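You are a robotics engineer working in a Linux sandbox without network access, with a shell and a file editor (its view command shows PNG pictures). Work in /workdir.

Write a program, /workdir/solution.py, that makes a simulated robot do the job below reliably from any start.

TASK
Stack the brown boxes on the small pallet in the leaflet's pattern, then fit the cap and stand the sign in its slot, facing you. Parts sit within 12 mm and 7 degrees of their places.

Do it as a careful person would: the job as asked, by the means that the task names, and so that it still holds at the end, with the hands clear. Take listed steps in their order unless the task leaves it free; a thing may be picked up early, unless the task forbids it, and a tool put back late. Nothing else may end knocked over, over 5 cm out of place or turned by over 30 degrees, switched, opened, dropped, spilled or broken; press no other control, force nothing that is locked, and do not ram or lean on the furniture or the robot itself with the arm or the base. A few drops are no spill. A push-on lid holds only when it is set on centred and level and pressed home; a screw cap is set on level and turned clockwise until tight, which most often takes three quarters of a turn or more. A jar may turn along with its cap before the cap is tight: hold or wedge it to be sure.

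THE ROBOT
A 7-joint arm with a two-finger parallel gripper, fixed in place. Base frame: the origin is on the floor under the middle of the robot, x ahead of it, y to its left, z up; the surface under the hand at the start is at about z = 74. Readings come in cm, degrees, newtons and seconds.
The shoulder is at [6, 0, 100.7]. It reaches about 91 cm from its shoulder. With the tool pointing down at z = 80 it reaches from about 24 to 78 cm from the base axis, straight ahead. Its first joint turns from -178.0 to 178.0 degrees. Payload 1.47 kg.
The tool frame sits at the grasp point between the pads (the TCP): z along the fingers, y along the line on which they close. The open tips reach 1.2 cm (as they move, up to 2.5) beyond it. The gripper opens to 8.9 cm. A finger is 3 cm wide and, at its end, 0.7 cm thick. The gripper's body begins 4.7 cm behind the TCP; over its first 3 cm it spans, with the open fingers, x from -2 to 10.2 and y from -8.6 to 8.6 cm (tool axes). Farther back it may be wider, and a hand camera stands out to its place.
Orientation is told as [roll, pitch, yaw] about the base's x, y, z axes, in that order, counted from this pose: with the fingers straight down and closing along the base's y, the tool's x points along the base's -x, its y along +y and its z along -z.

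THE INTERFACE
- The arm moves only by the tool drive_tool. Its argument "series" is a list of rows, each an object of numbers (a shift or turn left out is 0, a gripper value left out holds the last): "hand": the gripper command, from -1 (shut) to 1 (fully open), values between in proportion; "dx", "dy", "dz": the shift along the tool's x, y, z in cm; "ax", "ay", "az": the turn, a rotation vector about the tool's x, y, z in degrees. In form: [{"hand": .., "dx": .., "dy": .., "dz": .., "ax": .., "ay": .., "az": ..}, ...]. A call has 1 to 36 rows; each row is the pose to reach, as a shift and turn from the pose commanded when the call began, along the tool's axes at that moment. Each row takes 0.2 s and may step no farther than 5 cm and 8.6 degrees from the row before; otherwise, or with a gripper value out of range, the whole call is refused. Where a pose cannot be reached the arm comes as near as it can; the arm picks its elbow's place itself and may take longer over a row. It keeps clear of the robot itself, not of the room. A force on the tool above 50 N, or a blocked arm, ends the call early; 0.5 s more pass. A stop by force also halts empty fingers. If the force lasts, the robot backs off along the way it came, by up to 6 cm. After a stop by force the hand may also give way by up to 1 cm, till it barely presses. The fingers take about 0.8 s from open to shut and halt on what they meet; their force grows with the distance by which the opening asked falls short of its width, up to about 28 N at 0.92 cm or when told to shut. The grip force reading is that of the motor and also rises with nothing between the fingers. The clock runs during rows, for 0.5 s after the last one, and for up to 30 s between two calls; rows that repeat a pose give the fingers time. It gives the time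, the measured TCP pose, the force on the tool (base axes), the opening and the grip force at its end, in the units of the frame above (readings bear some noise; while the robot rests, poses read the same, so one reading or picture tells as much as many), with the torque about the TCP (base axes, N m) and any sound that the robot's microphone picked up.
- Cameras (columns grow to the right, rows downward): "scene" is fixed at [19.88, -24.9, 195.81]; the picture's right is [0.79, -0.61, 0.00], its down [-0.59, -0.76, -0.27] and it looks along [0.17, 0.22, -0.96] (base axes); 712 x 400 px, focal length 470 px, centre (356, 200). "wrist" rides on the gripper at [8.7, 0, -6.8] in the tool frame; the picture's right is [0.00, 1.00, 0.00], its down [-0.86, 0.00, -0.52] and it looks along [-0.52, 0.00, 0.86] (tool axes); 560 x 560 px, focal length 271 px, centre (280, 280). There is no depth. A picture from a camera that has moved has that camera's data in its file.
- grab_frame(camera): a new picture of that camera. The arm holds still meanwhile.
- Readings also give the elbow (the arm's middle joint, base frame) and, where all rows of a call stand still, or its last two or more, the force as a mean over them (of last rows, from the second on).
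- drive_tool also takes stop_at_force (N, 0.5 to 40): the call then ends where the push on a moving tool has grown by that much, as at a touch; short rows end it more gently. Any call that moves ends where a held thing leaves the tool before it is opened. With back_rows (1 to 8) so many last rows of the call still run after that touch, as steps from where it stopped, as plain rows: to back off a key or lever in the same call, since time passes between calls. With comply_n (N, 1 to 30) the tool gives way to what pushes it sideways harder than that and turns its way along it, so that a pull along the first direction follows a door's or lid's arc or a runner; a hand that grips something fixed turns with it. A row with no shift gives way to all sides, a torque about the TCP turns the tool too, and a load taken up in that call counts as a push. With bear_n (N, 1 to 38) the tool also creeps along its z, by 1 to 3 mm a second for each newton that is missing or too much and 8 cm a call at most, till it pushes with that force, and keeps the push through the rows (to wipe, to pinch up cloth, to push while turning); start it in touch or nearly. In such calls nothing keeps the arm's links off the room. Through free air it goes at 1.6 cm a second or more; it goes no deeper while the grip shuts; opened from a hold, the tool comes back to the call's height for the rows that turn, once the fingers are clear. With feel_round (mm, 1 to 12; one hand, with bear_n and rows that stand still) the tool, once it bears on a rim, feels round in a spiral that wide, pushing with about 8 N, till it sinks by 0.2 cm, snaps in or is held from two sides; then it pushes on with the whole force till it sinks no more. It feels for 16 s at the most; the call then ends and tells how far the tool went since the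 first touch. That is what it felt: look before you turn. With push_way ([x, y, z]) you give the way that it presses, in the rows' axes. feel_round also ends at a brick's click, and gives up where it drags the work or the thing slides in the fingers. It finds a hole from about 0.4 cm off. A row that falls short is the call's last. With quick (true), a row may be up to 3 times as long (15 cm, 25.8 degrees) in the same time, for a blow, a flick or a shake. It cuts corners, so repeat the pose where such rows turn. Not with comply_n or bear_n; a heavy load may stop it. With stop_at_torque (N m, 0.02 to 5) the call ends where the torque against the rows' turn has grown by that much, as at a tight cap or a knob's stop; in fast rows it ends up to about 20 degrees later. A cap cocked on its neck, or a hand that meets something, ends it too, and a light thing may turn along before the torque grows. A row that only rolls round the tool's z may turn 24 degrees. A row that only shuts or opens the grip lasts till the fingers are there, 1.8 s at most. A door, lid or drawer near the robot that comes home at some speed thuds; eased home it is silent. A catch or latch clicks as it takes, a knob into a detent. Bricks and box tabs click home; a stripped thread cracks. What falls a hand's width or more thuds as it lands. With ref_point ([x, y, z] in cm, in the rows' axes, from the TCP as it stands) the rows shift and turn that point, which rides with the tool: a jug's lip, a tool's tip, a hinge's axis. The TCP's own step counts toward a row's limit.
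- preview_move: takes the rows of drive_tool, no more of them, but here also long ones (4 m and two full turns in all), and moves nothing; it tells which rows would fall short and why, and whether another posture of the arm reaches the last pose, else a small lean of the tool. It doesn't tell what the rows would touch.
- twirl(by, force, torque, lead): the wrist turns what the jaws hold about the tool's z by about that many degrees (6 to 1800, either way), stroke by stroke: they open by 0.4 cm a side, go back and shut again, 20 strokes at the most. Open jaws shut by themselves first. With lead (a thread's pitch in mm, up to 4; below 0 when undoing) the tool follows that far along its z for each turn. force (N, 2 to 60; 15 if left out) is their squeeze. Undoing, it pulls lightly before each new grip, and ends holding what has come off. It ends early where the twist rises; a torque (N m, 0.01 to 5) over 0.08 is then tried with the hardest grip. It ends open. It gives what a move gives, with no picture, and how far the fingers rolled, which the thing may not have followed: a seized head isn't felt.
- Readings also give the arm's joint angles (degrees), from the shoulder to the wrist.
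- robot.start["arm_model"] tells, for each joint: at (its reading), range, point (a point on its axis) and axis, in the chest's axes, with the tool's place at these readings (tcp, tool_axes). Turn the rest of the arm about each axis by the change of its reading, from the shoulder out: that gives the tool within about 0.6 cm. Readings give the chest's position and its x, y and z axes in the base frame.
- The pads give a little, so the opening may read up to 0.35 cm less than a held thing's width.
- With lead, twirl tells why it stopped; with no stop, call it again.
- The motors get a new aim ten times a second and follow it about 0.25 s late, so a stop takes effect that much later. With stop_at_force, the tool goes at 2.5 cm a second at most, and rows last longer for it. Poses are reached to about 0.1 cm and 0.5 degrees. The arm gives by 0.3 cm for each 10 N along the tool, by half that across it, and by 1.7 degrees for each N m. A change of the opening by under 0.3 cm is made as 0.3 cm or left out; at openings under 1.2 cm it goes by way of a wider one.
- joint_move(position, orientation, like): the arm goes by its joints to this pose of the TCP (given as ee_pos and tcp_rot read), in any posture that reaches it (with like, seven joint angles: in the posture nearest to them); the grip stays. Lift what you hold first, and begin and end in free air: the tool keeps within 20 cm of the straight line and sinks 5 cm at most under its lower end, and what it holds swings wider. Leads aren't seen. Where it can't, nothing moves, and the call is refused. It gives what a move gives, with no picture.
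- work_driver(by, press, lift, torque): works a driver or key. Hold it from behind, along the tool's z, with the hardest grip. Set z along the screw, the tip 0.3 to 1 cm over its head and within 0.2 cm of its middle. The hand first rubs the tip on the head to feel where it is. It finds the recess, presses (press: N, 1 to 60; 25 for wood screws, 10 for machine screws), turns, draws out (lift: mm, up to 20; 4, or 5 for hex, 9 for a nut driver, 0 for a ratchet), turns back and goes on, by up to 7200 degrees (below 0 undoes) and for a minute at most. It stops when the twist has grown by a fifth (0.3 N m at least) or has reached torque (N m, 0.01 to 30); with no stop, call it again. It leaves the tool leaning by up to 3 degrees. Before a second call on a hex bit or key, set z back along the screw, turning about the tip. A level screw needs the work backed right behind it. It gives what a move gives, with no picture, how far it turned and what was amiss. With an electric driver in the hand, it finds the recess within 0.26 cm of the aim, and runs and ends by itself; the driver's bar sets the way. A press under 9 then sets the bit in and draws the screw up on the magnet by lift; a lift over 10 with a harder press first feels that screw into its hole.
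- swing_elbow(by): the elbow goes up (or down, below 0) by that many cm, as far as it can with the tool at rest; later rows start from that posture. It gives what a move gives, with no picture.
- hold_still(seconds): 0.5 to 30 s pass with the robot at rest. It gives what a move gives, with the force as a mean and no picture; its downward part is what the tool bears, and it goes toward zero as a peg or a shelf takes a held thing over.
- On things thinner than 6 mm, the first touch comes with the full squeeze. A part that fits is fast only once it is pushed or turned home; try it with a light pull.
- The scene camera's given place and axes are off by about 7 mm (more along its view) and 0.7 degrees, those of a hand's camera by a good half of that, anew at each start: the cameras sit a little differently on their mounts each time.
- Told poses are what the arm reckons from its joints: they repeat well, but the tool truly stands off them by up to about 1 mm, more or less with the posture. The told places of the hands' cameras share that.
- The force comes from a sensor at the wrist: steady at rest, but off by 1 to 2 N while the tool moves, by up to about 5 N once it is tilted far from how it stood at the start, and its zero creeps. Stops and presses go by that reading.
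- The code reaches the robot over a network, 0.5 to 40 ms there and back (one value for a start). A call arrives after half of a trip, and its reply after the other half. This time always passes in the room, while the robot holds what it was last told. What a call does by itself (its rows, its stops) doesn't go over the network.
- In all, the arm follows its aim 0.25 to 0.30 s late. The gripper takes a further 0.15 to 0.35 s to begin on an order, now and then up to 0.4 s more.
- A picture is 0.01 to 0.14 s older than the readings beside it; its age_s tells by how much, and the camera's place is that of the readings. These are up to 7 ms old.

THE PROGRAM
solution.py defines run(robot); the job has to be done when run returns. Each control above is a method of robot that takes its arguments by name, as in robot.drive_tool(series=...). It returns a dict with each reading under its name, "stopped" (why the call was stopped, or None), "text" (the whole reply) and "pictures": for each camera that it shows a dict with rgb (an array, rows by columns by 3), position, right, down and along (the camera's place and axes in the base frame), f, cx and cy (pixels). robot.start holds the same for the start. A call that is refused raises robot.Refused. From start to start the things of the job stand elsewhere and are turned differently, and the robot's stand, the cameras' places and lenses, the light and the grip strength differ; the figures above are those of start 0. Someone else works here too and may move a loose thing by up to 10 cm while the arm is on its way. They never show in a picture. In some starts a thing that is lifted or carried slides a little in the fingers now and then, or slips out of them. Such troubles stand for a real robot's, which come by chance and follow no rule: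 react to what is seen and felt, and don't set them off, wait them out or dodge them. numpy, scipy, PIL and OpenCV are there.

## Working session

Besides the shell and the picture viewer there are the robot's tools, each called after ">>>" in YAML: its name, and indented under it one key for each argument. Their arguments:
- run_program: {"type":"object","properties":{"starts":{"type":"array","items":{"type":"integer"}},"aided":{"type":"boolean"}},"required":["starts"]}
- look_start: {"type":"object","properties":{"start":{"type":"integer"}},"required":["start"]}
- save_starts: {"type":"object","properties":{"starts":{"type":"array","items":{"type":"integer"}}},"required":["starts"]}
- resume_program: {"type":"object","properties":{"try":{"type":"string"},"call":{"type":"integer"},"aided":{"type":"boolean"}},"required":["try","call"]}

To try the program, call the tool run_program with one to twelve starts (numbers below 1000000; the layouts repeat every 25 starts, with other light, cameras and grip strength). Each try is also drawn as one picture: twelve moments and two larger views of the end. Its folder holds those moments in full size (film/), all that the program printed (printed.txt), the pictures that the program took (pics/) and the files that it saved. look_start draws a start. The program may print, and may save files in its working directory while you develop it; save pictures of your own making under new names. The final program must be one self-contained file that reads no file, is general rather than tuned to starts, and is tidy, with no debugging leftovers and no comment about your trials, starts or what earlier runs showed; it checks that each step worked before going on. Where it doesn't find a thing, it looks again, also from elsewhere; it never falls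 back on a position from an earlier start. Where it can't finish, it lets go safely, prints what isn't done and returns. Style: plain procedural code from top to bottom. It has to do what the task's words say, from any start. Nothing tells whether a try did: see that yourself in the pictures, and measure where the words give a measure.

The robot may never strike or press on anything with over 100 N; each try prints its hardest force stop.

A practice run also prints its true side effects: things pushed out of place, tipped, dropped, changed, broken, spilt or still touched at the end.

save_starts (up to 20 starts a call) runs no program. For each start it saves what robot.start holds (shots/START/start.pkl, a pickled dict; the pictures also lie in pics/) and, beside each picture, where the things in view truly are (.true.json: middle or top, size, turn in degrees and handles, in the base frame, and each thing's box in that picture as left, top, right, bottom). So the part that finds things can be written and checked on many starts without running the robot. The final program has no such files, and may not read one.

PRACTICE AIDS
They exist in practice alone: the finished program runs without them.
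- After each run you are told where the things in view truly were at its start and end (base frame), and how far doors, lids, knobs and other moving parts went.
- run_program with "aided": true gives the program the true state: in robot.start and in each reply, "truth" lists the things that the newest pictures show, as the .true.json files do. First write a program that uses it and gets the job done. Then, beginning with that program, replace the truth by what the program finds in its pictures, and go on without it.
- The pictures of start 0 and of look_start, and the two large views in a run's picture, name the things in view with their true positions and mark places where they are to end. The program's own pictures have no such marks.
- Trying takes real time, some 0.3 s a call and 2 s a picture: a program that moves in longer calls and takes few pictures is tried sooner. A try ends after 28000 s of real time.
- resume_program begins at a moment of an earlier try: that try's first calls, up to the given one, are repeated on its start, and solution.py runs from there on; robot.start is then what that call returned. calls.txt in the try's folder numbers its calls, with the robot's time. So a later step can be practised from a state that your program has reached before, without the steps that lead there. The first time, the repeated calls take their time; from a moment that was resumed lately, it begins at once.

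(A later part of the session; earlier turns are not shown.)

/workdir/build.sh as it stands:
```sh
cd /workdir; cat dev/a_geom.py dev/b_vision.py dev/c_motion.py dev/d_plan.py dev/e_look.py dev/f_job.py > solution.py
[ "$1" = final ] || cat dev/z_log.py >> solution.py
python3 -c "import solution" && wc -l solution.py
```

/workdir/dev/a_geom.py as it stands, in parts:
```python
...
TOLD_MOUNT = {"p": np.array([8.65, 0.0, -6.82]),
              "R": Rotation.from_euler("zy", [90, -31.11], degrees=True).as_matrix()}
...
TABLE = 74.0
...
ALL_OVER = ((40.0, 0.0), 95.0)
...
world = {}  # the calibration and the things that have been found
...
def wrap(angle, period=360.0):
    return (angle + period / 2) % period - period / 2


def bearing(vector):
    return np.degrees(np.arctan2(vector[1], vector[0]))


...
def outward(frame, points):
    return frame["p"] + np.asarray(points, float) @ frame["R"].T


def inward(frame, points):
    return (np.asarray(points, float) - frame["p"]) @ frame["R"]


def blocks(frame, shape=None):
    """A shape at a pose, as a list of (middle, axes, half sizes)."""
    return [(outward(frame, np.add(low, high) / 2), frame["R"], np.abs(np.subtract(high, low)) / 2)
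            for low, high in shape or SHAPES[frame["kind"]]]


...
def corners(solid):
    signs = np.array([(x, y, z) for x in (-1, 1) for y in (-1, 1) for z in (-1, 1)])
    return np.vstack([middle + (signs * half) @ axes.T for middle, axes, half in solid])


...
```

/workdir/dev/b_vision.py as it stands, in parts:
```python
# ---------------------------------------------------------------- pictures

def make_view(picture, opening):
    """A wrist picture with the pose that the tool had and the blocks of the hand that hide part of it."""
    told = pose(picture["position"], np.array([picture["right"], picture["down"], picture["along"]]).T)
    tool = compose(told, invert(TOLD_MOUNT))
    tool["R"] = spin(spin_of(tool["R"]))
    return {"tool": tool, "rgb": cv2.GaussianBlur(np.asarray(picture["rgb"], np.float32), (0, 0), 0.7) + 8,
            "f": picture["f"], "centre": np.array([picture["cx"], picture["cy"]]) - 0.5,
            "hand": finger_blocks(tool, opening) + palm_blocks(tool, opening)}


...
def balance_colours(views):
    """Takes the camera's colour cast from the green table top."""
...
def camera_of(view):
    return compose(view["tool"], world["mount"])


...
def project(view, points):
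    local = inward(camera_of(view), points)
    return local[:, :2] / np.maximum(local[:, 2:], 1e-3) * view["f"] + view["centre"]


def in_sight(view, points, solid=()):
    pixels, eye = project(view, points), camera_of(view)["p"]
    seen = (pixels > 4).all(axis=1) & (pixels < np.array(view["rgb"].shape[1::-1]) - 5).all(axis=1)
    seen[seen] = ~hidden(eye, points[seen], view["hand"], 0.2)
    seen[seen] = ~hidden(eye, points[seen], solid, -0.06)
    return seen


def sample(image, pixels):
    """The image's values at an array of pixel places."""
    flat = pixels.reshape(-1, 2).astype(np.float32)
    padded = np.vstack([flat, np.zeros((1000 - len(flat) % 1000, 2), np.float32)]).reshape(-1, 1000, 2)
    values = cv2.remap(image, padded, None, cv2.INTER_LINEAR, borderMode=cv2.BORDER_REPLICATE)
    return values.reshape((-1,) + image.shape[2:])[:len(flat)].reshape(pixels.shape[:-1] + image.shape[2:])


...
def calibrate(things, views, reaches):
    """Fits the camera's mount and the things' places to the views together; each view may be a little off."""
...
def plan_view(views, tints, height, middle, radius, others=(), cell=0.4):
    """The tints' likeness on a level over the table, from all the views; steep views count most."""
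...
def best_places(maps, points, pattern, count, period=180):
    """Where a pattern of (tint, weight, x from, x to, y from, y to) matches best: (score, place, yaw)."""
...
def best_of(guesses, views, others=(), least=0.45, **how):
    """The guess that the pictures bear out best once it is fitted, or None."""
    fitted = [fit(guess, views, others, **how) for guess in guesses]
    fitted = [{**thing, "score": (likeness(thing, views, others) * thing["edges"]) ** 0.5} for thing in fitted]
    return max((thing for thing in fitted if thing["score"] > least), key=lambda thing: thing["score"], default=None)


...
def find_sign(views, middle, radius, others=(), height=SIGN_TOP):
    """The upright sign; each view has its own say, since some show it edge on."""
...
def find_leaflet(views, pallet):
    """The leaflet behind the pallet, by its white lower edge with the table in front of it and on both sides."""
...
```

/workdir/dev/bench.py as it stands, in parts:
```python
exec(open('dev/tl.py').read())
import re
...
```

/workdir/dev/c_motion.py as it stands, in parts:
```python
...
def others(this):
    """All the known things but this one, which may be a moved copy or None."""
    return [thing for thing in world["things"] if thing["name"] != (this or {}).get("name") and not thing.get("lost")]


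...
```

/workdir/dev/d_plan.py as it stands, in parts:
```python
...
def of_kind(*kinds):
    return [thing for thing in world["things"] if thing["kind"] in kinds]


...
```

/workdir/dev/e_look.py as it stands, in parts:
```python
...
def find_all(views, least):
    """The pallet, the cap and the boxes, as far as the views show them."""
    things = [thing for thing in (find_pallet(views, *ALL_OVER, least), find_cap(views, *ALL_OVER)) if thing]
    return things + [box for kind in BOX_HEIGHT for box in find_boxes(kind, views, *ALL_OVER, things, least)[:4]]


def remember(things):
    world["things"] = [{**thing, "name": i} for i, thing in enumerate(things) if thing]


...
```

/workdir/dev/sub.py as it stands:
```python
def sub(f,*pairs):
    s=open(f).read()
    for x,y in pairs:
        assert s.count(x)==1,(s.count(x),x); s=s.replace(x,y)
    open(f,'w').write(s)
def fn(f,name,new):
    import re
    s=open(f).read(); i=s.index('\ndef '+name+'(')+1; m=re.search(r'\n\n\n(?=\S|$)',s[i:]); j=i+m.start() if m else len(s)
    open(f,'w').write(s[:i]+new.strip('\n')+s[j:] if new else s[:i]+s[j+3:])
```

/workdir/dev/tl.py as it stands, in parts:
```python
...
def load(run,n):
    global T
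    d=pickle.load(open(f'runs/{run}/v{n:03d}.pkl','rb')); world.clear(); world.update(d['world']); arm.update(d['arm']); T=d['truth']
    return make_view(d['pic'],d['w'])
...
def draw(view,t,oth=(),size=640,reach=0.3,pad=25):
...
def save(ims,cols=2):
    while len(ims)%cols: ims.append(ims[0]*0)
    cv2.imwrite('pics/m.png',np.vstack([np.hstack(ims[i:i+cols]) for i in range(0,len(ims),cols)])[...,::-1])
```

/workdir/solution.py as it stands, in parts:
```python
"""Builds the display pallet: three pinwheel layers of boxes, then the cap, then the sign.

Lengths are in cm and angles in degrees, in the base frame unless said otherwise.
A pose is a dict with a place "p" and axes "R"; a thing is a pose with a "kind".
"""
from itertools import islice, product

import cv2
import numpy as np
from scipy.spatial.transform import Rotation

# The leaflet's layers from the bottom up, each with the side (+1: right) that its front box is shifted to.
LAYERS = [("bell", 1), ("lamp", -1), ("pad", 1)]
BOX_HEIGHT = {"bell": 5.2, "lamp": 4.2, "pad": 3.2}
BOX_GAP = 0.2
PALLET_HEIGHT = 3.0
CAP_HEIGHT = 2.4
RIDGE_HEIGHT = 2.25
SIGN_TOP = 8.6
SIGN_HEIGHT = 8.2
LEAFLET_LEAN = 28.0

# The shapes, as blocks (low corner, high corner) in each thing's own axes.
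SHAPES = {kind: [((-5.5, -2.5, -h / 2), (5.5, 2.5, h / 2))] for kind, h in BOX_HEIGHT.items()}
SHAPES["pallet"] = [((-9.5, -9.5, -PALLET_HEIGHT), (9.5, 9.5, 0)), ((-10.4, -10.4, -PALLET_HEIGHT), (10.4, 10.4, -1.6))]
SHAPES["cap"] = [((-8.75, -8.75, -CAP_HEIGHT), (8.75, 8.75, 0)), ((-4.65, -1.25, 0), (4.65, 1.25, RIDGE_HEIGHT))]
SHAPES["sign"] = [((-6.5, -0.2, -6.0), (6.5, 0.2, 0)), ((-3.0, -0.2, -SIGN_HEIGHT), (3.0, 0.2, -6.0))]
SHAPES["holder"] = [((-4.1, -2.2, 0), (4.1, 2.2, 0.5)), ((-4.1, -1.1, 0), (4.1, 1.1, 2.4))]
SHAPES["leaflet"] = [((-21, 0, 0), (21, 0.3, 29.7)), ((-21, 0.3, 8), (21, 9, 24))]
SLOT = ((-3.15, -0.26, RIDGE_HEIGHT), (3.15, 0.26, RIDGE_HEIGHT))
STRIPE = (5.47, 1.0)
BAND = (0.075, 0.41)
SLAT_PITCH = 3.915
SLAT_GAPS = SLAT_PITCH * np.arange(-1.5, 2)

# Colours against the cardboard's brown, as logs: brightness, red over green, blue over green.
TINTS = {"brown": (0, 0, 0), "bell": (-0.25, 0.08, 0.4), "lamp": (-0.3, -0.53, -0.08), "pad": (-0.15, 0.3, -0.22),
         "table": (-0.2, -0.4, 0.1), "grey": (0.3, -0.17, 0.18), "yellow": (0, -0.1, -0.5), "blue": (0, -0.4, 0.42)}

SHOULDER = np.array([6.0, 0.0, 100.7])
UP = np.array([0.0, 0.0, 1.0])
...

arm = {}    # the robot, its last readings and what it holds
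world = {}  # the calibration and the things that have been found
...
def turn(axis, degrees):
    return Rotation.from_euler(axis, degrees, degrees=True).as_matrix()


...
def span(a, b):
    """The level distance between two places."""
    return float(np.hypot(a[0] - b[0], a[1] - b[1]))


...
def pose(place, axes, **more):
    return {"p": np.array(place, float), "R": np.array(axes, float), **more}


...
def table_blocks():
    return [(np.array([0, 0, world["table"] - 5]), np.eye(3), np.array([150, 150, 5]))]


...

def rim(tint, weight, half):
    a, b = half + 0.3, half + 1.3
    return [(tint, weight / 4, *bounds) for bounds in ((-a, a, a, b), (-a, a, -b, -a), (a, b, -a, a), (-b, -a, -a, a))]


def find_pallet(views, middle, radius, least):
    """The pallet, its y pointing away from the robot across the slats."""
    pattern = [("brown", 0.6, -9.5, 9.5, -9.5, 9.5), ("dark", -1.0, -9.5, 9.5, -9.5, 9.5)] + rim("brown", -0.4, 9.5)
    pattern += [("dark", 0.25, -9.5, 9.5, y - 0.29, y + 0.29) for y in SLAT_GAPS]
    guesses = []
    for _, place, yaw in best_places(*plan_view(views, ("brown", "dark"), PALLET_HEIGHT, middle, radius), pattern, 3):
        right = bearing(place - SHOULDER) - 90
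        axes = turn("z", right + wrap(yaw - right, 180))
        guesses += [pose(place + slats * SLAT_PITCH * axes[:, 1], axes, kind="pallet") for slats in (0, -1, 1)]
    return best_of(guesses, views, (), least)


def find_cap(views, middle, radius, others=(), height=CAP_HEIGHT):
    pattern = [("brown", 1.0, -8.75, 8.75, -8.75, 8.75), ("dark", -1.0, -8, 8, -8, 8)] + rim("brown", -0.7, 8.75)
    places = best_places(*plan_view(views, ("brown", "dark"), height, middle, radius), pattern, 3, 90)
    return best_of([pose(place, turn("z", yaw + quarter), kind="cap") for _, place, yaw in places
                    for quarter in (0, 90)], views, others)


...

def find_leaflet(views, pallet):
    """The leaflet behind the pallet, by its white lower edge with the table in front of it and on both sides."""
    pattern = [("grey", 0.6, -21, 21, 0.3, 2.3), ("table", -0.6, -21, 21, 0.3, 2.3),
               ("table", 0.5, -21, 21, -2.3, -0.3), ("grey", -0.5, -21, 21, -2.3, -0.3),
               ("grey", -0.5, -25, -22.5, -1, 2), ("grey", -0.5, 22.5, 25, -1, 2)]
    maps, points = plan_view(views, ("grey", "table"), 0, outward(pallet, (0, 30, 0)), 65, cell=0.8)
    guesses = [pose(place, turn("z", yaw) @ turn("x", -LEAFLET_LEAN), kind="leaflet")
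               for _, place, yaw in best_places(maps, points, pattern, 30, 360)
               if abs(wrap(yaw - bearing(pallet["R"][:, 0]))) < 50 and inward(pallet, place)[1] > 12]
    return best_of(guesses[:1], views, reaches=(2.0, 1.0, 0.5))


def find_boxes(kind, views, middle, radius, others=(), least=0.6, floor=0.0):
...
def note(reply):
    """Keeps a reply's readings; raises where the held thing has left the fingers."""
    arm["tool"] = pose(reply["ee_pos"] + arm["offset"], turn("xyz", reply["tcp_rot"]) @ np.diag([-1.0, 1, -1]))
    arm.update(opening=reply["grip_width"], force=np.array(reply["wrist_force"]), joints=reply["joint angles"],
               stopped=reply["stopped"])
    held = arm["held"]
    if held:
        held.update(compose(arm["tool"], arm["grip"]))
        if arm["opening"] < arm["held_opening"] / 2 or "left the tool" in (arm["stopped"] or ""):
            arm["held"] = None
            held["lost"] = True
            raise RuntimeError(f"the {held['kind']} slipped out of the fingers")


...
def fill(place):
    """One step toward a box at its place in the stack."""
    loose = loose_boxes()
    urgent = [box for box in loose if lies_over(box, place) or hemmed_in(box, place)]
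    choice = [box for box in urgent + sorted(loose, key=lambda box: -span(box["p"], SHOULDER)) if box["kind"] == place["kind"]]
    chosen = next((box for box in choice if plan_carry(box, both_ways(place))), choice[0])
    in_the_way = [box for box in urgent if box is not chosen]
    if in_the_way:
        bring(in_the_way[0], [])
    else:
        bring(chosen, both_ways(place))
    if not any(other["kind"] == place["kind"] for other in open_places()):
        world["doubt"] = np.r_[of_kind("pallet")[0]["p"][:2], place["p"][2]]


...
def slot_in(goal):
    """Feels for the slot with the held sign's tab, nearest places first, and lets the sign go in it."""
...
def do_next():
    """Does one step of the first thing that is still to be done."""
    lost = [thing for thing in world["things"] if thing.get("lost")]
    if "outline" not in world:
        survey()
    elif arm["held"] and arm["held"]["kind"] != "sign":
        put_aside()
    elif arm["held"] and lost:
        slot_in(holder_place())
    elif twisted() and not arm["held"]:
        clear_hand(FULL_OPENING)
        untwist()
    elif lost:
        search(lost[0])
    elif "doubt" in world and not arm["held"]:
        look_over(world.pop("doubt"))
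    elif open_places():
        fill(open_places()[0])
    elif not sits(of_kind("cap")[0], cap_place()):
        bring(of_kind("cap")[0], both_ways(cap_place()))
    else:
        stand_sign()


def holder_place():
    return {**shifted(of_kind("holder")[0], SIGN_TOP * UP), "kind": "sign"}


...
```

```bash
cd /workdir && cat > t.py <<'E'
exec(open('dev/tl.py').read())
import os,re
best={}
for r in sorted(os.listdir('runs')):
    if os.path.exists(f'runs/{r}/v012.pkl') and int(r[:3])>=10 and r[:3] not in('012','013'): best[int(r.split('start')[1])%25]=r
print(sorted(best))
ims=[]
for L in sorted(best):
    r=best[L]
    vs=[load(r,n) for n in range(1,9)]; load(r,12)
    lf=[t for t in world['things'] if t['kind']=='leaflet']
    if not lf: print('no leaflet',r); continue
    lf=lf[0]
    u,v=np.meshgrid(np.linspace(-21,21,500),np.linspace(26,0,310))
    P=outward(lf,np.c_[u.ravel(),0*u.ravel(),v.ravel()])
    sc=[in_sight(w,P[::50]).mean() for w in vs]
    w=vs[int(np.argmax(sc))]
    im=(sample(w['rgb'],project(w,P)).reshape(310,500,3)-8).clip(0,255).astype(np.uint8).copy()
    cv2.putText(im,str(L),(5,20),0,0.7,(255,0,0),2); ims.append(im)
pickle.dump(ims,open('/tmp/ims.pkl','wb'))
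save(ims[:12],3)
E
python3 t.py
```

```text
[0, 1, 2, 3, 4, 5, 6, 7, 8, 9, 10, 11, 12, 13, 14, 15, 16, 17, 18, 19, 20, 21, 22, 23, 24]
no leaflet 011_start9
no leaflet 017_start23
```

View /workdir/pics/m.png

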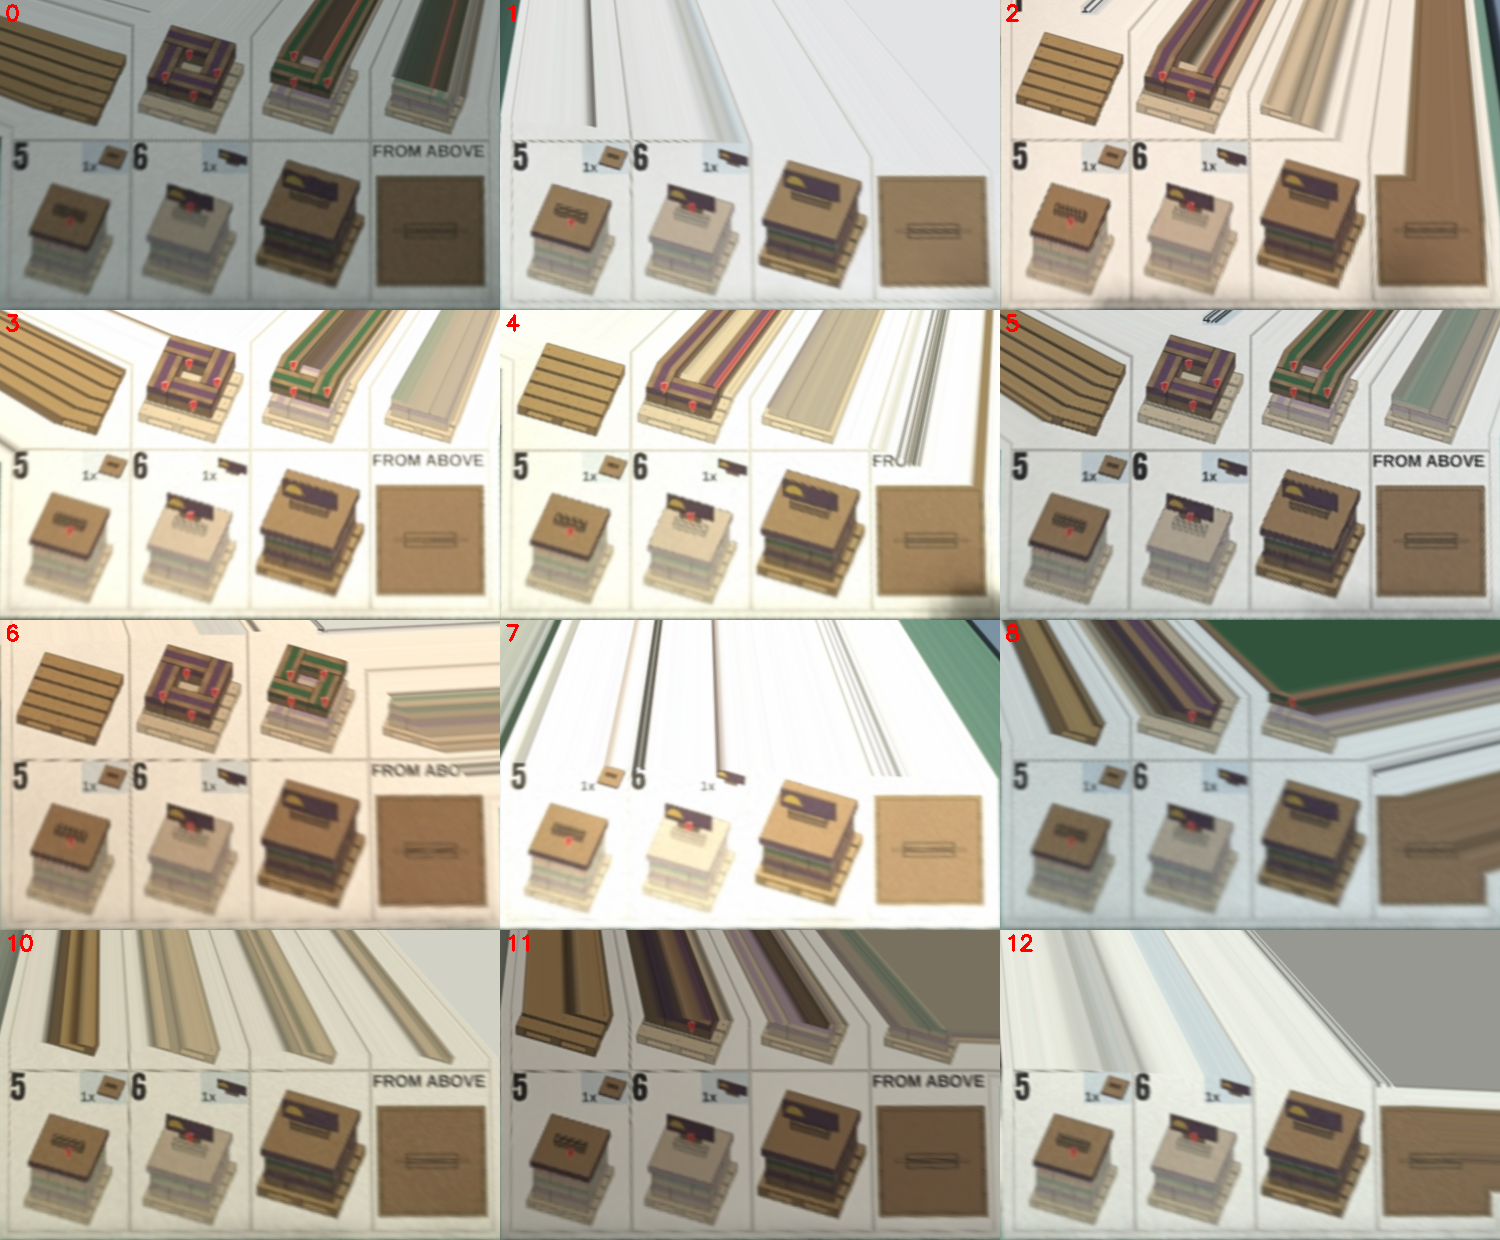

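```bash
cd /workdir && cat > t.py <<'E'
exec(open('dev/tl.py').read())
import os,re
LF={}
for r in sorted(os.listdir('runs')):
    if os.path.exists(f'runs/{r}/v030.pkl') and int(r[:3])>=10 and r[:3] not in('012','013'):
        load(r,30); lf=[t for t in world['things'] if t['kind']=='leaflet']
        if lf: LF[int(r.split('start')[1])%25]=lf[0]
        else: print('none',r)
ims=[]
for L in sorted(LF):
    p=pickle.load(open(f'shots/{L}/start.pkl','rb'))['pictures']['scene']
    u,v=np.meshgrid(np.linspace(-11,21,384),np.linspace(25,12.5,150))
    P=outward(LF[L],np.c_[u.ravel(),0*u.ravel(),v.ravel()])-p['position']
    q=np.c_[P@p['right'],P@p['down']]/(P@p['along'])[:,None]*p['f']+(p['cx'],p['cy'])
    im=cv2.remap(np.asarray(p['rgb'],np.uint8),q.reshape(150,384,2).astype(np.float32),None,cv2.INTER_LANCZOS4)
    im=(255*(im/255.)**0.75).astype(np.uint8)
    cv2.putText(im,str(L),(5,20),0,0.7,(255,0,0),2); ims.append(im)
save(ims,4)
E
python3 t.py
```

```text
(no output)
```

View /workdir/pics/m.png

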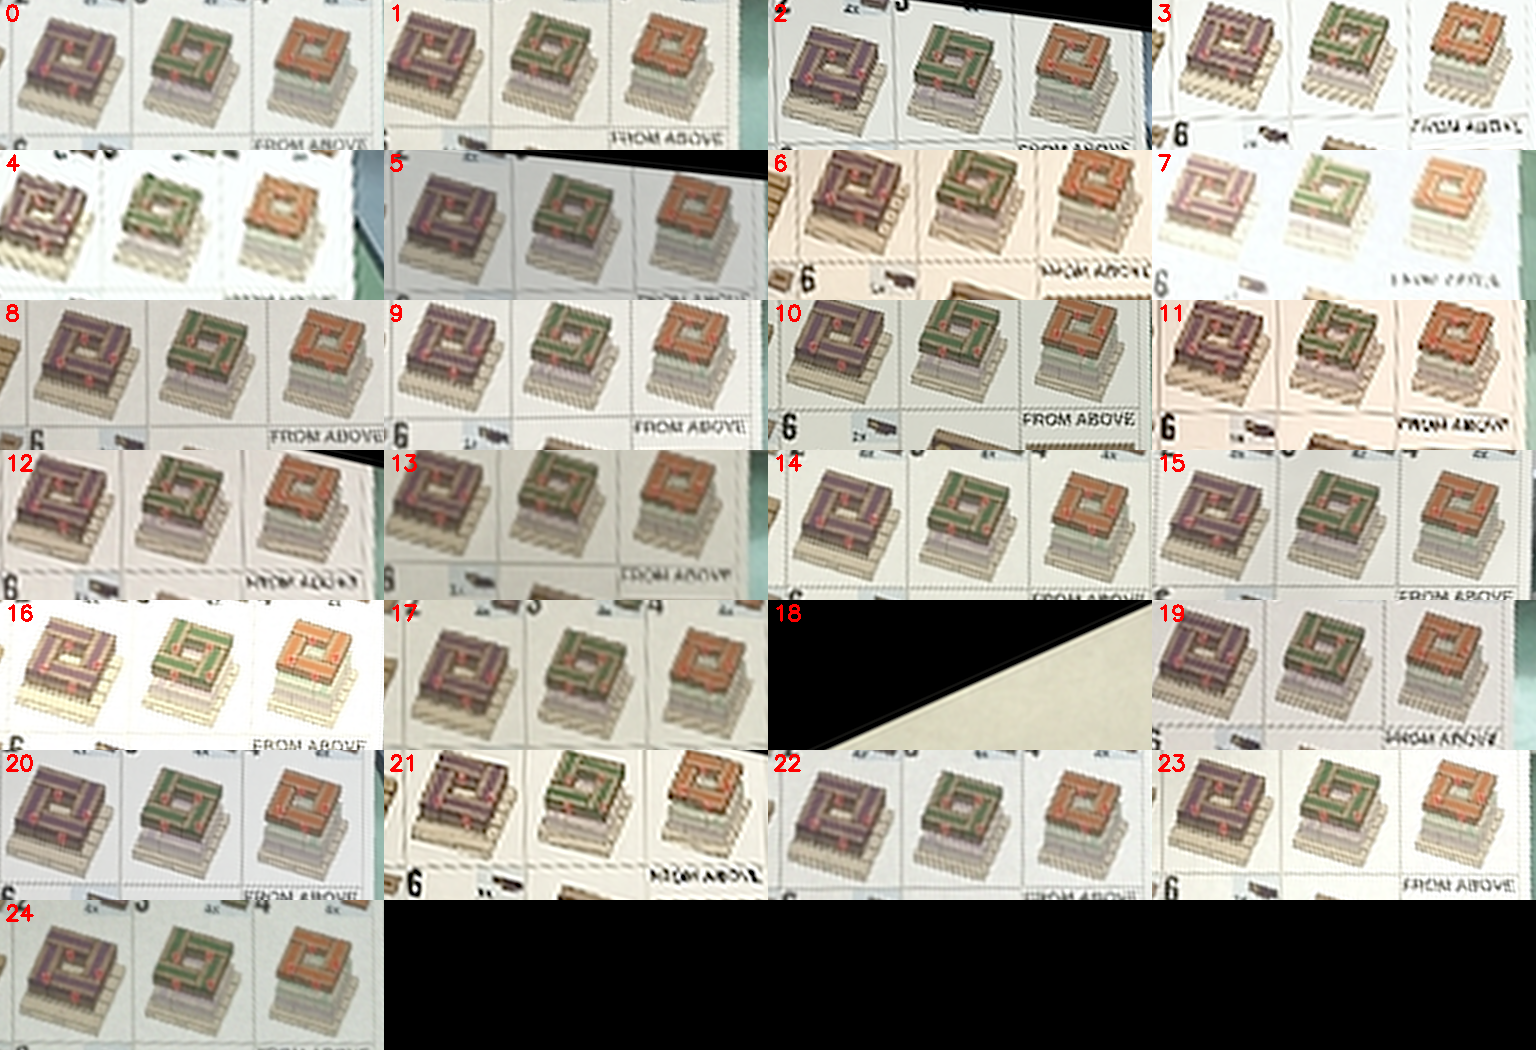

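```bash
cd /workdir && cat dev/bench.py; grep -n -m1 -B3 -A18 '^survey' runs/017_start23/log.txt | cut -c1-150; for r in runs/01[4-7]*; do echo -n "$(basename $r):$(awk '/^survey/{exit} / pic /{n++} END{print n}' $r/log.txt) "; done
```

```text
exec(open('dev/tl.py').read())
import re
def events(run):
    pic=None; cur=None; kind=None
    for l in open(f'runs/{run}/log.txt'):
        m=re.match(r'   # \d+ pic (\d+)',l)
        if m: pic=int(m[1])
        m=re.match(r'pick_up [a-z]+(\d+)',l)
        if m: cur=int(m[1]); kind='hover'
        if l.startswith('check_grip ->'): kind='verify'; yield 'grip',pic,cur
        m=re.match(r'refind -> \w+ (bell|lamp|pad)(\d+)',l)
        if m: yield kind,pic,int(m[2])
def bench(runs,off=0.):
    R={}; rng=np.random.default_rng(0)
    for run in runs:
        for k,pic,i in events(run):
            v=load(run,pic); t=world['things'][i]
            if t['kind']=='cap': continue
            t=nudged(t,rng.uniform(-1,1,6)*off*np.array([1,1,0,0,0,4]))
            if k=='grip':
                x,y,z=v['tool']['R'].T
                f=fit(t,[v],others(t),[np.r_[x, 0, 0, 0], np.r_[0.1 * y, 0, 0, 0], np.r_[z, 0, 0, 0], np.r_[0, 0, 0, 10 * y], np.r_[0, 0, 0, z]],(.5,.25,.12))
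            else: f=fit(t,[v],others(t))
            e=err(f); e[:3]=e[:3]@v['tool']['R']; R.setdefault(k,[]).append(np.r_[e,f['R'][:,2]@v['tool']['R'][:,0]*57.3-t['R'][:,2]@v['tool']['R'][:,0]*57.3,f['edges'],likeness(f,[v],others(t))])
    for k,E in R.items(): E=np.array(E); print(k,len(E),'mean',np.nanmean(E,0),'max',np.nanmax(abs(E[:,:5]),0),'min',E[:,5:].min(0))
if __name__=='__main__': bench(sys.argv[1:]); bench(sys.argv[1:],.5)
39-   # 38 pic 16
40-   # 39 drive 26  t 123.2 [57.0, -3.39, 96.36] [-0.1, 9.9, -60.2] F [0.0, 0.2, 0.0] w 8.88 [  24   15  -36  100   17   74 -136] el 128  
41-   # 40 pic 17
42:survey -> mount [0.11 0.04 0.74] 
43-     pallet0 [54.94 -0.08 77.  ] -90.0 up [0. 0. 1.] s 0.97 e 0.98
44-     cap1 [ 60.36 -20.97  76.4 ] 170.4 up [0. 0. 1.] s 0.79 e 0.98
45-     bell2 [47.84 39.2  76.6 ] 145.2 up [0. 0. 1.] s 0.97 e 0.99
46-     bell3 [41.04 53.69 76.6 ] 161.4 up [0. 0. 1.] s 0.96 e 0.97
47-     bell4 [37.99 12.7  76.6 ] 37.9 up [0. 0. 1.] s 0.96 e 0.97
48-     bell5 [ 41.85 -24.35  76.6 ] 61.4 up [0. 0. 1.] s 0.95 e 0.97
49-     lamp6 [ 46.41 -45.68  76.1 ] 79.3 up [0. 0. 1.] s 0.94 e 0.99
50-     lamp7 [50.5  25.99 76.1 ] 164.0 up [0. 0. 1.] s 0.93 e 0.99
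51-     lamp8 [36.8  -4.39 76.1 ] 119.3 up [0. 0. 1.] s 0.93 e 0.99
52-     lamp9 [65.66 48.96 76.1 ] 37.1 up [0. 0. 1.] s 0.89 e 0.96
53-     pad10 [67.77 29.39 75.6 ] 140.5 up [0. 0. 1.] s 0.95 e 0.97
54-     pad11 [52.54 51.89 75.6 ] 94.8 up [0. 0. 1.] s 0.94 e 0.96
55-     pad12 [37.02 32.   75.6 ] 85.8 up [0. 0. 1.] s 0.93 e 0.95
56-     pad13 [ 40.96 -34.78  75.6 ] -1.1 up [0. 0. 1.] s 0.92 e 0.93
57-     sign14 [ 58.94 -40.62  82.6 ] -0.0 up [0. 0. 1.] s 0.87 e 0.99
58-     holder15 [ 58.94 -40.62  74.  ] -0.0 up [0. 0. 1.] s 0.00 e 0.00
59-     leaflet16 [ 74.51 -23.98  74.  ] -87.8 up [ 0.   -0.47  0.88] s 0.80 e 0.79
60-pick_up bell3 [41.04 53.69 76.6 ] 161.4 up [0. 0. 1.] s 0.96 e 0.97 grip [0.   0.   1.26] [-75.5   0.   -0.    0. ] open 7.0
014_start10:8 014_start11:8 014_start13:8 014_start15:8 014_start17:8 014_start19:8 014_start2:8 014_start3:8 014_start4:8 014_start5:8 014_start6:8 014_start7:8 015_start0:8 015_start19:8 015_start20:8 015_start21:17 015_start23:17 015_start24:8 016_start1:8 016_start19:8 016_start21:8 016_start23:8 016_start24:8 016_start8:8 017_start1:8 017_start19:8 017_start23:17 017_start24:8 017_start8:8 
```

View /workdir/shots/18/pics/000_scene.png

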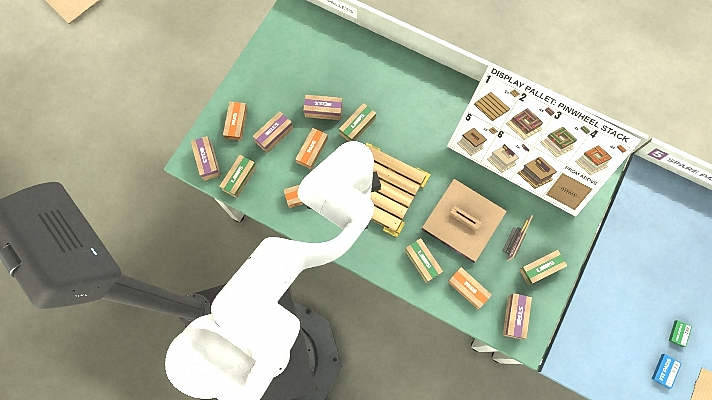

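```bash
cd /workdir && cat > dev/tsurvey.py <<'E'
exec(open('dev/tl.py').read())
import os,re
cv2.setNumThreads(1)
for r in sys.argv[1:]:
    vs=[load(r,n) for n in range(1,9)]
    world.clear(); world.update(mount=dict(TOLD_MOUNT),table=TABLE,things=[])
    views,close=vs[:5],vs[5:]
    balance_colours(views); remember(find_all(views,0.35))
    calibrate(world["things"], views + close, (0.8, 0.4, 0.2))
    things = find_all(views, 0.55)
    calibrate(things, views + close, (0.3, 0.2))
    sign = find_sign(views, *ALL_OVER, things)
    lf=find_leaflet(views,things[0])
    print(r,len(things),'min %.2f'%min(t['score'] for t in things),'sign',sign and round(sign['score'],2),'leaf',lf and (inward(things[0],lf['p'])[:2],round(wrap(bearing(lf['R'][:,0])-bearing(things[0]['R'][:,0]))),round(lf['score'],2)),flush=True)
E
export OMP_NUM_THREADS=1; (python3 dev/tsurvey.py 017_start23 011_start18 011_start9 015_start21 015_start23 011_start22 011_start12 010_start16 > /tmp/a.txt &  python3 dev/tsurvey.py 011_start14 014_start10 014_start11 014_start13 014_start15 014_start17 014_start7 014_start3 > /tmp/b.txt; wait); cat /tmp/a.txt /tmp/b.txt
```

```text
017_start23 14 min 0.77 sign None leaf (array([23.85, 19.62]), 2, 0.83)
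011_start18 14 min 0.79 sign 0.98 leaf (array([-18.09,  45.74]), 0, 0.92)
011_start9 14 min 0.82 sign 0.88 leaf (array([22.3 , 18.76]), 1, 0.87)
015_start21 14 min 0.82 sign None leaf (array([25.68, 22.7 ]), -3, 0.83)
015_start23 14 min 0.77 sign None leaf (array([23.86, 19.63]), 2, 0.83)
011_start22 14 min 0.66 sign 0.9 leaf (array([19.74, 17.4 ]), -1, 0.89)
011_start12 14 min 0.83 sign 0.9 leaf (array([23.57, 24.12]), -6, 0.85)
010_start16 14 min 0.76 sign 0.95 leaf (array([20.41, 17.76]), -1, 0.89)
011_start14 14 min 0.82 sign 0.94 leaf (array([30.25, 19.5 ]), 5, 0.82)
014_start10 14 min 0.83 sign 0.97 leaf (array([26.34, 23.  ]), -8, 0.84)
014_start11 14 min 0.83 sign 0.84 leaf (array([20.52, 21.56]), -7, 0.85)
014_start13 14 min 0.69 sign 0.83 leaf (array([16.69, 22.11]), -1, 0.79)
014_start15 14 min 0.74 sign 0.88 leaf (array([15.66, 19.25]), 7, 0.73)
014_start17 14 min 0.85 sign 0.98 leaf (array([18.99, 21.17]), -2, 0.89)
014_start7 14 min 0.84 sign 0.98 leaf (array([17.82, 23.01]), -7, 0.88)
014_start3 14 min 0.86 sign 0.94 leaf (array([16.94, 20.98]), -5, 0.91)
```

```bash
cd /workdir && cat > t.py <<'E'
exec(open('dev/tl.py').read())
r='011_start18'
vs=[load(r,n) for n in range(1,9)]; load(r,30); views=vs[:5]
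pallet=world['things'][0]
pattern = [("grey", 0.6, -21, 21, 0.3, 2.3), ("table", -0.6, -21, 21, 0.3, 2.3),
               ("table", 0.5, -21, 21, -2.3, -0.3), ("grey", -0.5, -21, 21, -2.3, -0.3),
               ("grey", -0.5, -25, -22.5, -1, 2), ("grey", -0.5, 22.5, 25, -1, 2)]
maps, points = plan_view(views, ("grey", "table"), 0, outward(pallet, (0, 30, 0)), 65, cell=0.8)
for s,p,y in best_places(maps, points, pattern, 8, 360): print(s,inward(pallet,p),wrap(y-bearing(pallet['R'][:,0])))
im=cv2.resize((np.dstack([maps['grey'],maps['table'],maps['grey']])*255).astype(np.uint8),(560,560))
ims=[(v['rgb']-8).clip(0,255).astype(np.uint8) for v in views]+[im]
r='017_start23'
vs=[load(r,n) for n in range(1,9)]; load(r,30); s=of_kind('sign')[0]
for v in vs: print(in_sight(v,corners(blocks(s))).mean(), inward(s,camera_of(v)['p']))
print(best_of([s],vs[:5],others(s)[:14],0))
print(find_sign(vs,*ALL_OVER,others(s)[:14]))
save([cv2.resize(i,(420,420)) for i in ims],3)
E
python3 t.py
```

```text
0.68648535 [-18.09  45.57  -3.  ] -0.04967523589925804
0.68648535 [-16.96  45.57  -3.  ] -0.04967523589925804
0.68648535 [-15.83  45.57  -3.  ] -0.04967523589925804
0.68648535 [-14.69  45.57  -3.  ] -0.04967523589925804
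0.63023883 [33.37 20.07 -3.  ] -0.04967523589925804
0.60402954 [-59.98  11.67  -3.  ] 89.9503247641008
0.60402954 [-59.98   9.4   -3.  ] 89.9503247641008
0.60402954 [-59.98  10.54  -3.  ] 89.9503247641008
0.875 [-35.27  -8.73  38.75]
1.0 [-9.84 10.45 38.68]
0.75 [-0.42 40.56 38.79]
0.0 [-9.92 70.76 38.73]
0.0 [-35.04  89.94  38.75]
0.0 [-8.68 33.48 20.03]
0.0 [-8.02 40.72 21.4 ]
0.5 [-6.37 43.81 21.29]
{'p': array([ 58.93, -40.63,  82.6 ]), 'R': array([[ 1.,  0.,  0.],
       [-0.,  1.,  0.],
       [ 0.,  0.,  1.]]), 'kind': 'sign', 'edges': 1.0, 'score': 0.8817245633697964, 'name': 14}
{'p': array([ 58.92, -40.62,  82.6 ]), 'R': array([[-1.,  0.,  0.],
       [-0., -1.,  0.],
       [ 0.,  0.,  1.]]), 'kind': 'sign', 'edges': 1.0, 'score': 0.9372032566230366}
```

View /workdir/pics/m.png

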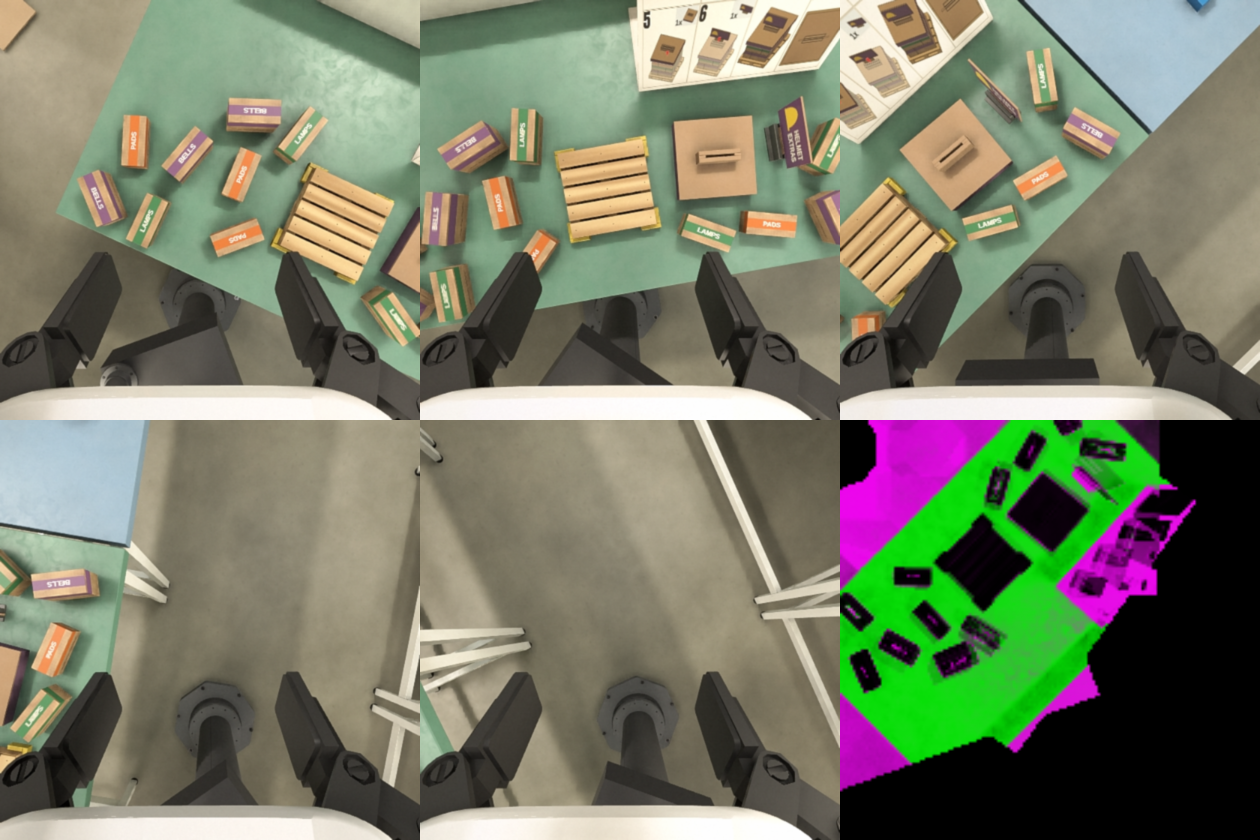

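```bash
cd /workdir && cp -r dev /tmp/dev_ctx3 && cat > e.py <<'E'
exec(open('dev/sub.py').read())
import re
A,B,C,D,L,F=['dev/'+n+'.py' for n in ('a_geom','b_vision','c_motion','d_plan','e_look','f_job')]
s=open(A).read()
head='''"""Builds the display pallet: three pinwheel layers of boxes, then the cap, then the sign.

Everything is found and measured with the wrist camera, by fitting the things' shapes to its pictures.
The main loop does one step of the first thing that is not yet in its place, so whatever has been
moved or has slipped is looked for and taken up again.

Lengths are in cm, angles in degrees and forces in N, in the base frame unless said otherwise.
A pose is a dict with a place "p" and axes "R"; a thing is a pose with a "kind".
"""
from itertools import islice, product

import cv2
import numpy as np
from scipy.spatial.transform import Rotation

# The leaflet's layers from the bottom up, each with the side (+1: right) that its front box is shifted to.
LAYERS = [("bell", 1), ("lamp", -1), ("pad", 1)]
BOX_GAP = 0.2

# The things' measures.
TABLE = 74.0
TABLE_FRICTION = 0.55
BOX_HEIGHT = {"bell": 5.2, "lamp": 4.2, "pad": 3.2}
STRIPE = (5.47, 1.0)    # half sizes of the coloured stripe on a box's top
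BAND = (0.075, 0.41)    # the coloured band round a box, in shares of its height from the top
PALLET_HEIGHT = 3.0
SLAT_PITCH = 3.915
SLAT_GAPS = SLAT_PITCH * np.arange(-1.5, 2)
CAP_HEIGHT = 2.4
CAP_PLATE = 0.2         # the thickness of the cap's top
RIDGE_HEIGHT = 2.25     # the ridge on the cap that has the slot
SLOT = ((-3.15, -0.26, RIDGE_HEIGHT), (3.15, 0.26, RIDGE_HEIGHT))
SIGN_HEIGHT = 8.2
SIGN_TOP = 8.6          # over the table, while the sign is in its holder
LEAFLET_LEAN = 28.0

# The shapes, as blocks (low corner, high corner) in each thing's own axes.
SHAPES = {kind: [((-5.5, -2.5, -h / 2), (5.5, 2.5, h / 2))] for kind, h in BOX_HEIGHT.items()}
SHAPES["pallet"] = [((-half, -half, -PALLET_HEIGHT), (half, half, top)) for half, top in ((9.5, 0), (10.4, -1.6))]
SHAPES["cap"] = [((-8.75, -8.75, -CAP_HEIGHT), (8.75, 8.75, 0)), ((-4.65, -1.25, 0), (4.65, 1.25, RIDGE_HEIGHT))]
SHAPES["sign"] = [((-6.5, -0.2, -6.0), (6.5, 0.2, 0)), ((-3.0, -0.2, -SIGN_HEIGHT), (3.0, 0.2, -6.0))]
SHAPES["holder"] = [((-4.1, -2.2, 0), (4.1, 2.2, 0.5)), ((-4.1, -1.1, 0), (4.1, 1.1, 2.4))]
SHAPES["leaflet"] = [((-21, 0, 0), (21, 0.3, 29.7)), ((-21, 0.3, 8), (21, 9, 24))]

# The stances that a box can rest in, as rotation vectors.
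UPRIGHT = [(0, 0, 0)]
ON_END = [(0, 90, 0), (0, -90, 0)]
LYING = [(90, 0, 0), (-90, 0, 0), (180, 0, 0)]

# Colours against the cardboard's brown, as logs: brightness, red over green, blue over green.
TINTS = {"brown": (0, 0, 0), "bell": (-0.25, 0.08, 0.4), "lamp": (-0.3, -0.53, -0.08), "pad": (-0.15, 0.3, -0.22),
         "table": (-0.2, -0.4, 0.1), "grey": (0.3, -0.17, 0.18), "yellow": (0, -0.1, -0.5), "blue": (0, -0.4, 0.42)}

# The robot.
SHOULDER = np.array([6.0, 0.0, 100.7])
FINGERS_DOWN = np.diag([1.0, -1.0, -1.0])
TOLD_MOUNT = {"p": np.array([8.65, 0.0, -6.82]),
              "R": Rotation.from_euler("zy", [90, -31.11], degrees=True).as_matrix()}
FULL_OPENING = 8.9
HAND_LENGTH = 24.7      # from the wrist to the TCP
LONGEST_STRETCH = 64.2  # from the shoulder to the wrist

# The way of working.
UP = np.array([0.0, 0.0, 1.0])
ALL_OVER = ((40.0, 0.0), 95.0)  # middle and radius of the area that is searched
HOVER = 10.0                    # how far over a thing the hand stops to look
TOUCH = 4.0                     # the force that counts as a touch
RELEASE = 1.2                   # how much the fingers open to let go
MOST_STEPS = 90

'''
open(A,'w').write(head+s[s.index('arm = {} '):])
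for f in (A,B,C,D,L,F):
    s=open(f).read().replace('world["table"]','TABLE'); open(f,'w').write(s)
fn(B,'find_leaflet','''
def find_leaflet(views, pallet):
    """The leaflet behind the pallet, by its white lower edge with the table in front of it and on both sides."""
    strips = [(0.6, -21, 21, 0.3, 2.3), (-0.4, -21, 21, -2.3, -0.3), (-0.3, -27, -24, 0.5, 3), (-0.3, 24, 27, 0.5, 3)]
    pattern = [(tint, sign * weight, *bounds) for weight, *bounds in strips
               for tint, sign in (("grey", 1), ("table", -1))]
    maps, points = plan_view(views, ("grey", "table"), 0, outward(pallet, (0, 30, 0)), 65, cell=0.8)
    guesses = [pose(place, turn("z", yaw) @ turn("x", -LEAFLET_LEAN), kind="leaflet")
               for _, place, yaw in best_places(maps, points, pattern, 60, 360)
               if abs(wrap(yaw - bearing(pallet["R"][:, 0]))) < 50 and 12 < inward(pallet, place)[1] < 36]
    return best_of(guesses[:1], views, reaches=(2.0, 1.0, 0.5))
''')
sub(B,('def rim(tint, weight, half):\n','def border(tint, weight, half):\n    """The parts of a pattern that lie just outside a square."""\n'),('rim("brown", -0.4, 9.5)','border("brown", -0.4, 9.5)'),('rim("brown", -0.7, 8.75)','border("brown", -0.7, 8.75)'))
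sub(C,('''    arm.update(opening=reply["grip_width"], force=np.array(reply["wrist_force"]), joints=reply["joint angles"],
               stopped=reply["stopped"])''','''    arm.update(opening=reply["grip_width"], joints=reply["joint angles"], stopped=reply["stopped"])'''))
sub(L,('find_sign(views, *ALL_OVER, things)','find_sign(views, *ALL_OVER, things) or find_sign(views + close, *ALL_OVER, things)'))
fn(F,'holder_place','')
s=open(F).read().replace('slot_in(holder_place())','slot_in(arm["origin"])').replace('table=TABLE, ',''); open(F,'w').write(s)
sub(F,('''    choice = [box for box in urgent + sorted(loose, key=lambda box: -span(box["p"], SHOULDER)) if box["kind"] == place["kind"]]
''','''    farthest_first = sorted(loose, key=lambda box: -span(box["p"], SHOULDER))
    choice = [box for box in urgent + farthest_first if box["kind"] == place["kind"]]
'''))
E
python3 e.py && sh build.sh final && awk 'length>120{print FILENAME":"FNR": "length}' dev/[a-f]_*.py; python3 -m pyflakes solution.py 2>&1 | head
sed -i 's/sign = find_sign(views, \*ALL_OVER, things)/sign = find_sign(views, *ALL_OVER, things) or find_sign(views+close, *ALL_OVER, things)/' dev/tsurvey.py
export OMP_NUM_THREADS=1; (python3 dev/tsurvey.py 017_start23 011_start18 011_start9 015_start21 011_start22 011_start12 010_start16 015_start0 017_start1 014_start2 014_start4 014_start5 014_start6 > /tmp/a.txt &  python3 dev/tsurvey.py 011_start14 014_start10 014_start11 014_start13 014_start15 014_start17 014_start7 014_start3 017_start8 017_start19 015_start20 017_start24 > /tmp/b.txt; wait); cat /tmp/a.txt /tmp/b.txt
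for r in runs/0{08,09,10,11,14,15,16,17}*; do awk -v r=$r '/^pick_up/{n++; k=$2} /TROUBLE.*slipped/{printf "%s slip at pick %d %s\n", r,n,k}' $r/log.txt; done
```

```text
1534 solution.py
python3.13: No module named pyflakes
017_start23 14 min 0.77 sign 0.94 leaf (array([23.85, 19.62]), 2, 0.83)
011_start18 14 min 0.79 sign 0.98 leaf (array([31.97, 20.38]), -3, 0.85)
011_start9 14 min 0.82 sign 0.88 leaf (array([22.3 , 18.76]), 1, 0.87)
015_start21 14 min 0.82 sign None leaf (array([25.68, 22.7 ]), -3, 0.83)
011_start22 14 min 0.66 sign 0.9 leaf (array([19.74, 17.4 ]), -1, 0.89)
011_start12 14 min 0.83 sign 0.9 leaf (array([22.94, 24.18]), -6, 0.8)
010_start16 14 min 0.76 sign 0.95 leaf (array([20.41, 17.76]), -1, 0.89)
015_start0 14 min 0.71 sign 0.91 leaf (array([22.75, 21.11]), -14, 0.81)
017_start1 14 min 0.80 sign 0.97 leaf (array([26.48, 20.49]), -1, 0.8)
014_start2 14 min 0.91 sign 0.98 leaf (array([32.3, 17. ]), 5, 0.81)
014_start4 14 min 0.89 sign 0.98 leaf (array([27.35, 21.8 ]), -5, 0.86)
014_start5 14 min 0.89 sign 0.94 leaf (array([17.38, 20.65]), -3, 0.84)
014_start6 14 min 0.82 sign 0.89 leaf (array([14.69, 21.97]), -4, 0.85)
011_start14 14 min 0.82 sign 0.94 leaf (array([30.25, 19.5 ]), 5, 0.82)
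014_start10 14 min 0.83 sign 0.97 leaf (array([26.34, 23.  ]), -8, 0.84)
014_start11 14 min 0.83 sign 0.84 leaf (array([20.52, 21.56]), -7, 0.85)
014_start13 14 min 0.69 sign 0.83 leaf (array([16.69, 22.11]), -1, 0.79)
014_start15 14 min 0.74 sign 0.88 leaf (array([15.66, 19.25]), 7, 0.73)
014_start17 14 min 0.85 sign 0.98 leaf (array([18.99, 21.17]), -2, 0.89)
014_start7 14 min 0.84 sign 0.98 leaf (array([17.82, 23.01]), -7, 0.88)
014_start3 14 min 0.86 sign 0.94 leaf (array([16.94, 20.98]), -5, 0.91)
017_start8 14 min 0.79 sign 0.79 leaf (array([20.43, 19.74]), -14, 0.93)
017_start19 14 min 0.84 sign 0.9 leaf (array([23.24, 21.09]), -7, 0.84)
015_start20 14 min 0.82 sign 0.98 leaf (array([29.03, 18.62]), -5, 0.88)
017_start24 14 min 0.86 sign 0.87 leaf (array([18.46, 20.58]), 3, 0.88)
runs/009_start0 slip at pick 12 pad12
runs/011_start12 slip at pick 9 pad11
runs/015_start19 slip at pick 1 bell4
runs/015_start23 slip at pick 1 bell3
runs/015_start23 slip at pick 5 bell4
runs/016_start1 slip at pick 1 bell5
runs/017_start24 slip at pick 14 pad11
```

```bash
cd /workdir && cat > t.py <<'E'
exec(open('dev/tl.py').read())
ims=[]
for r in ('015_start21','017_start23'):
  vs=[load(r,n) for n in range(1,9)]; load(r,18); s=of_kind('sign')[0]
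  print(best_of([s],vs[:5],others(s)[:14],0)['score'])
  for view in vs:
    f=in_sight(view,corners(blocks(s))).mean()
    if f<.3: continue
    height=SIGN_TOP; middle,radius=ALL_OVER
    low, _ = plan_view([view], ("bell",), height - 5.4, middle, radius)
    high, points = plan_view([view], ("bell",), height - 0.6, middle, radius)
    both = {"bell": np.sqrt(low["bell"] * high["bell"])}
    places = best_places(both, points, [("bell", 1.5, -6.5, 6.5, -0.3, 0.3)], 12)
    print(f,inward(s,camera_of(view)['p']),[(round(float(a),2),inward(s,p)[:2],round(wrap(y-bearing(s['R'][:,0]),180))) for a,p,y in places if span(p,s['p'])<8],len(places))
    ims.append(draw(view,s,size=300,reach=0))
save(ims,4)
E
python3 t.py
```

```text
0.851170085084208
0.75 [-6.04 40.27 38.92] [] 4
1.0 [-15.56  10.56  39.06] [] 1
0.75 [-40.53  -8.27  39.01] [] 0
0.375 [-5.1  43.41 21.82] [] 1
0.8817245633697964
0.875 [-35.27  -8.73  38.75] [] 0
1.0 [-9.84 10.45 38.68] [] 1
0.75 [-0.42 40.56 38.79] [] 7
0.5 [-6.37 43.81 21.29] [(0.96, array([2.46, 0.02]), -10), (0.96, array([0.46, 0.42]), -10), (0.96, array([ 4.46, -0.38]), -10)] 5
```

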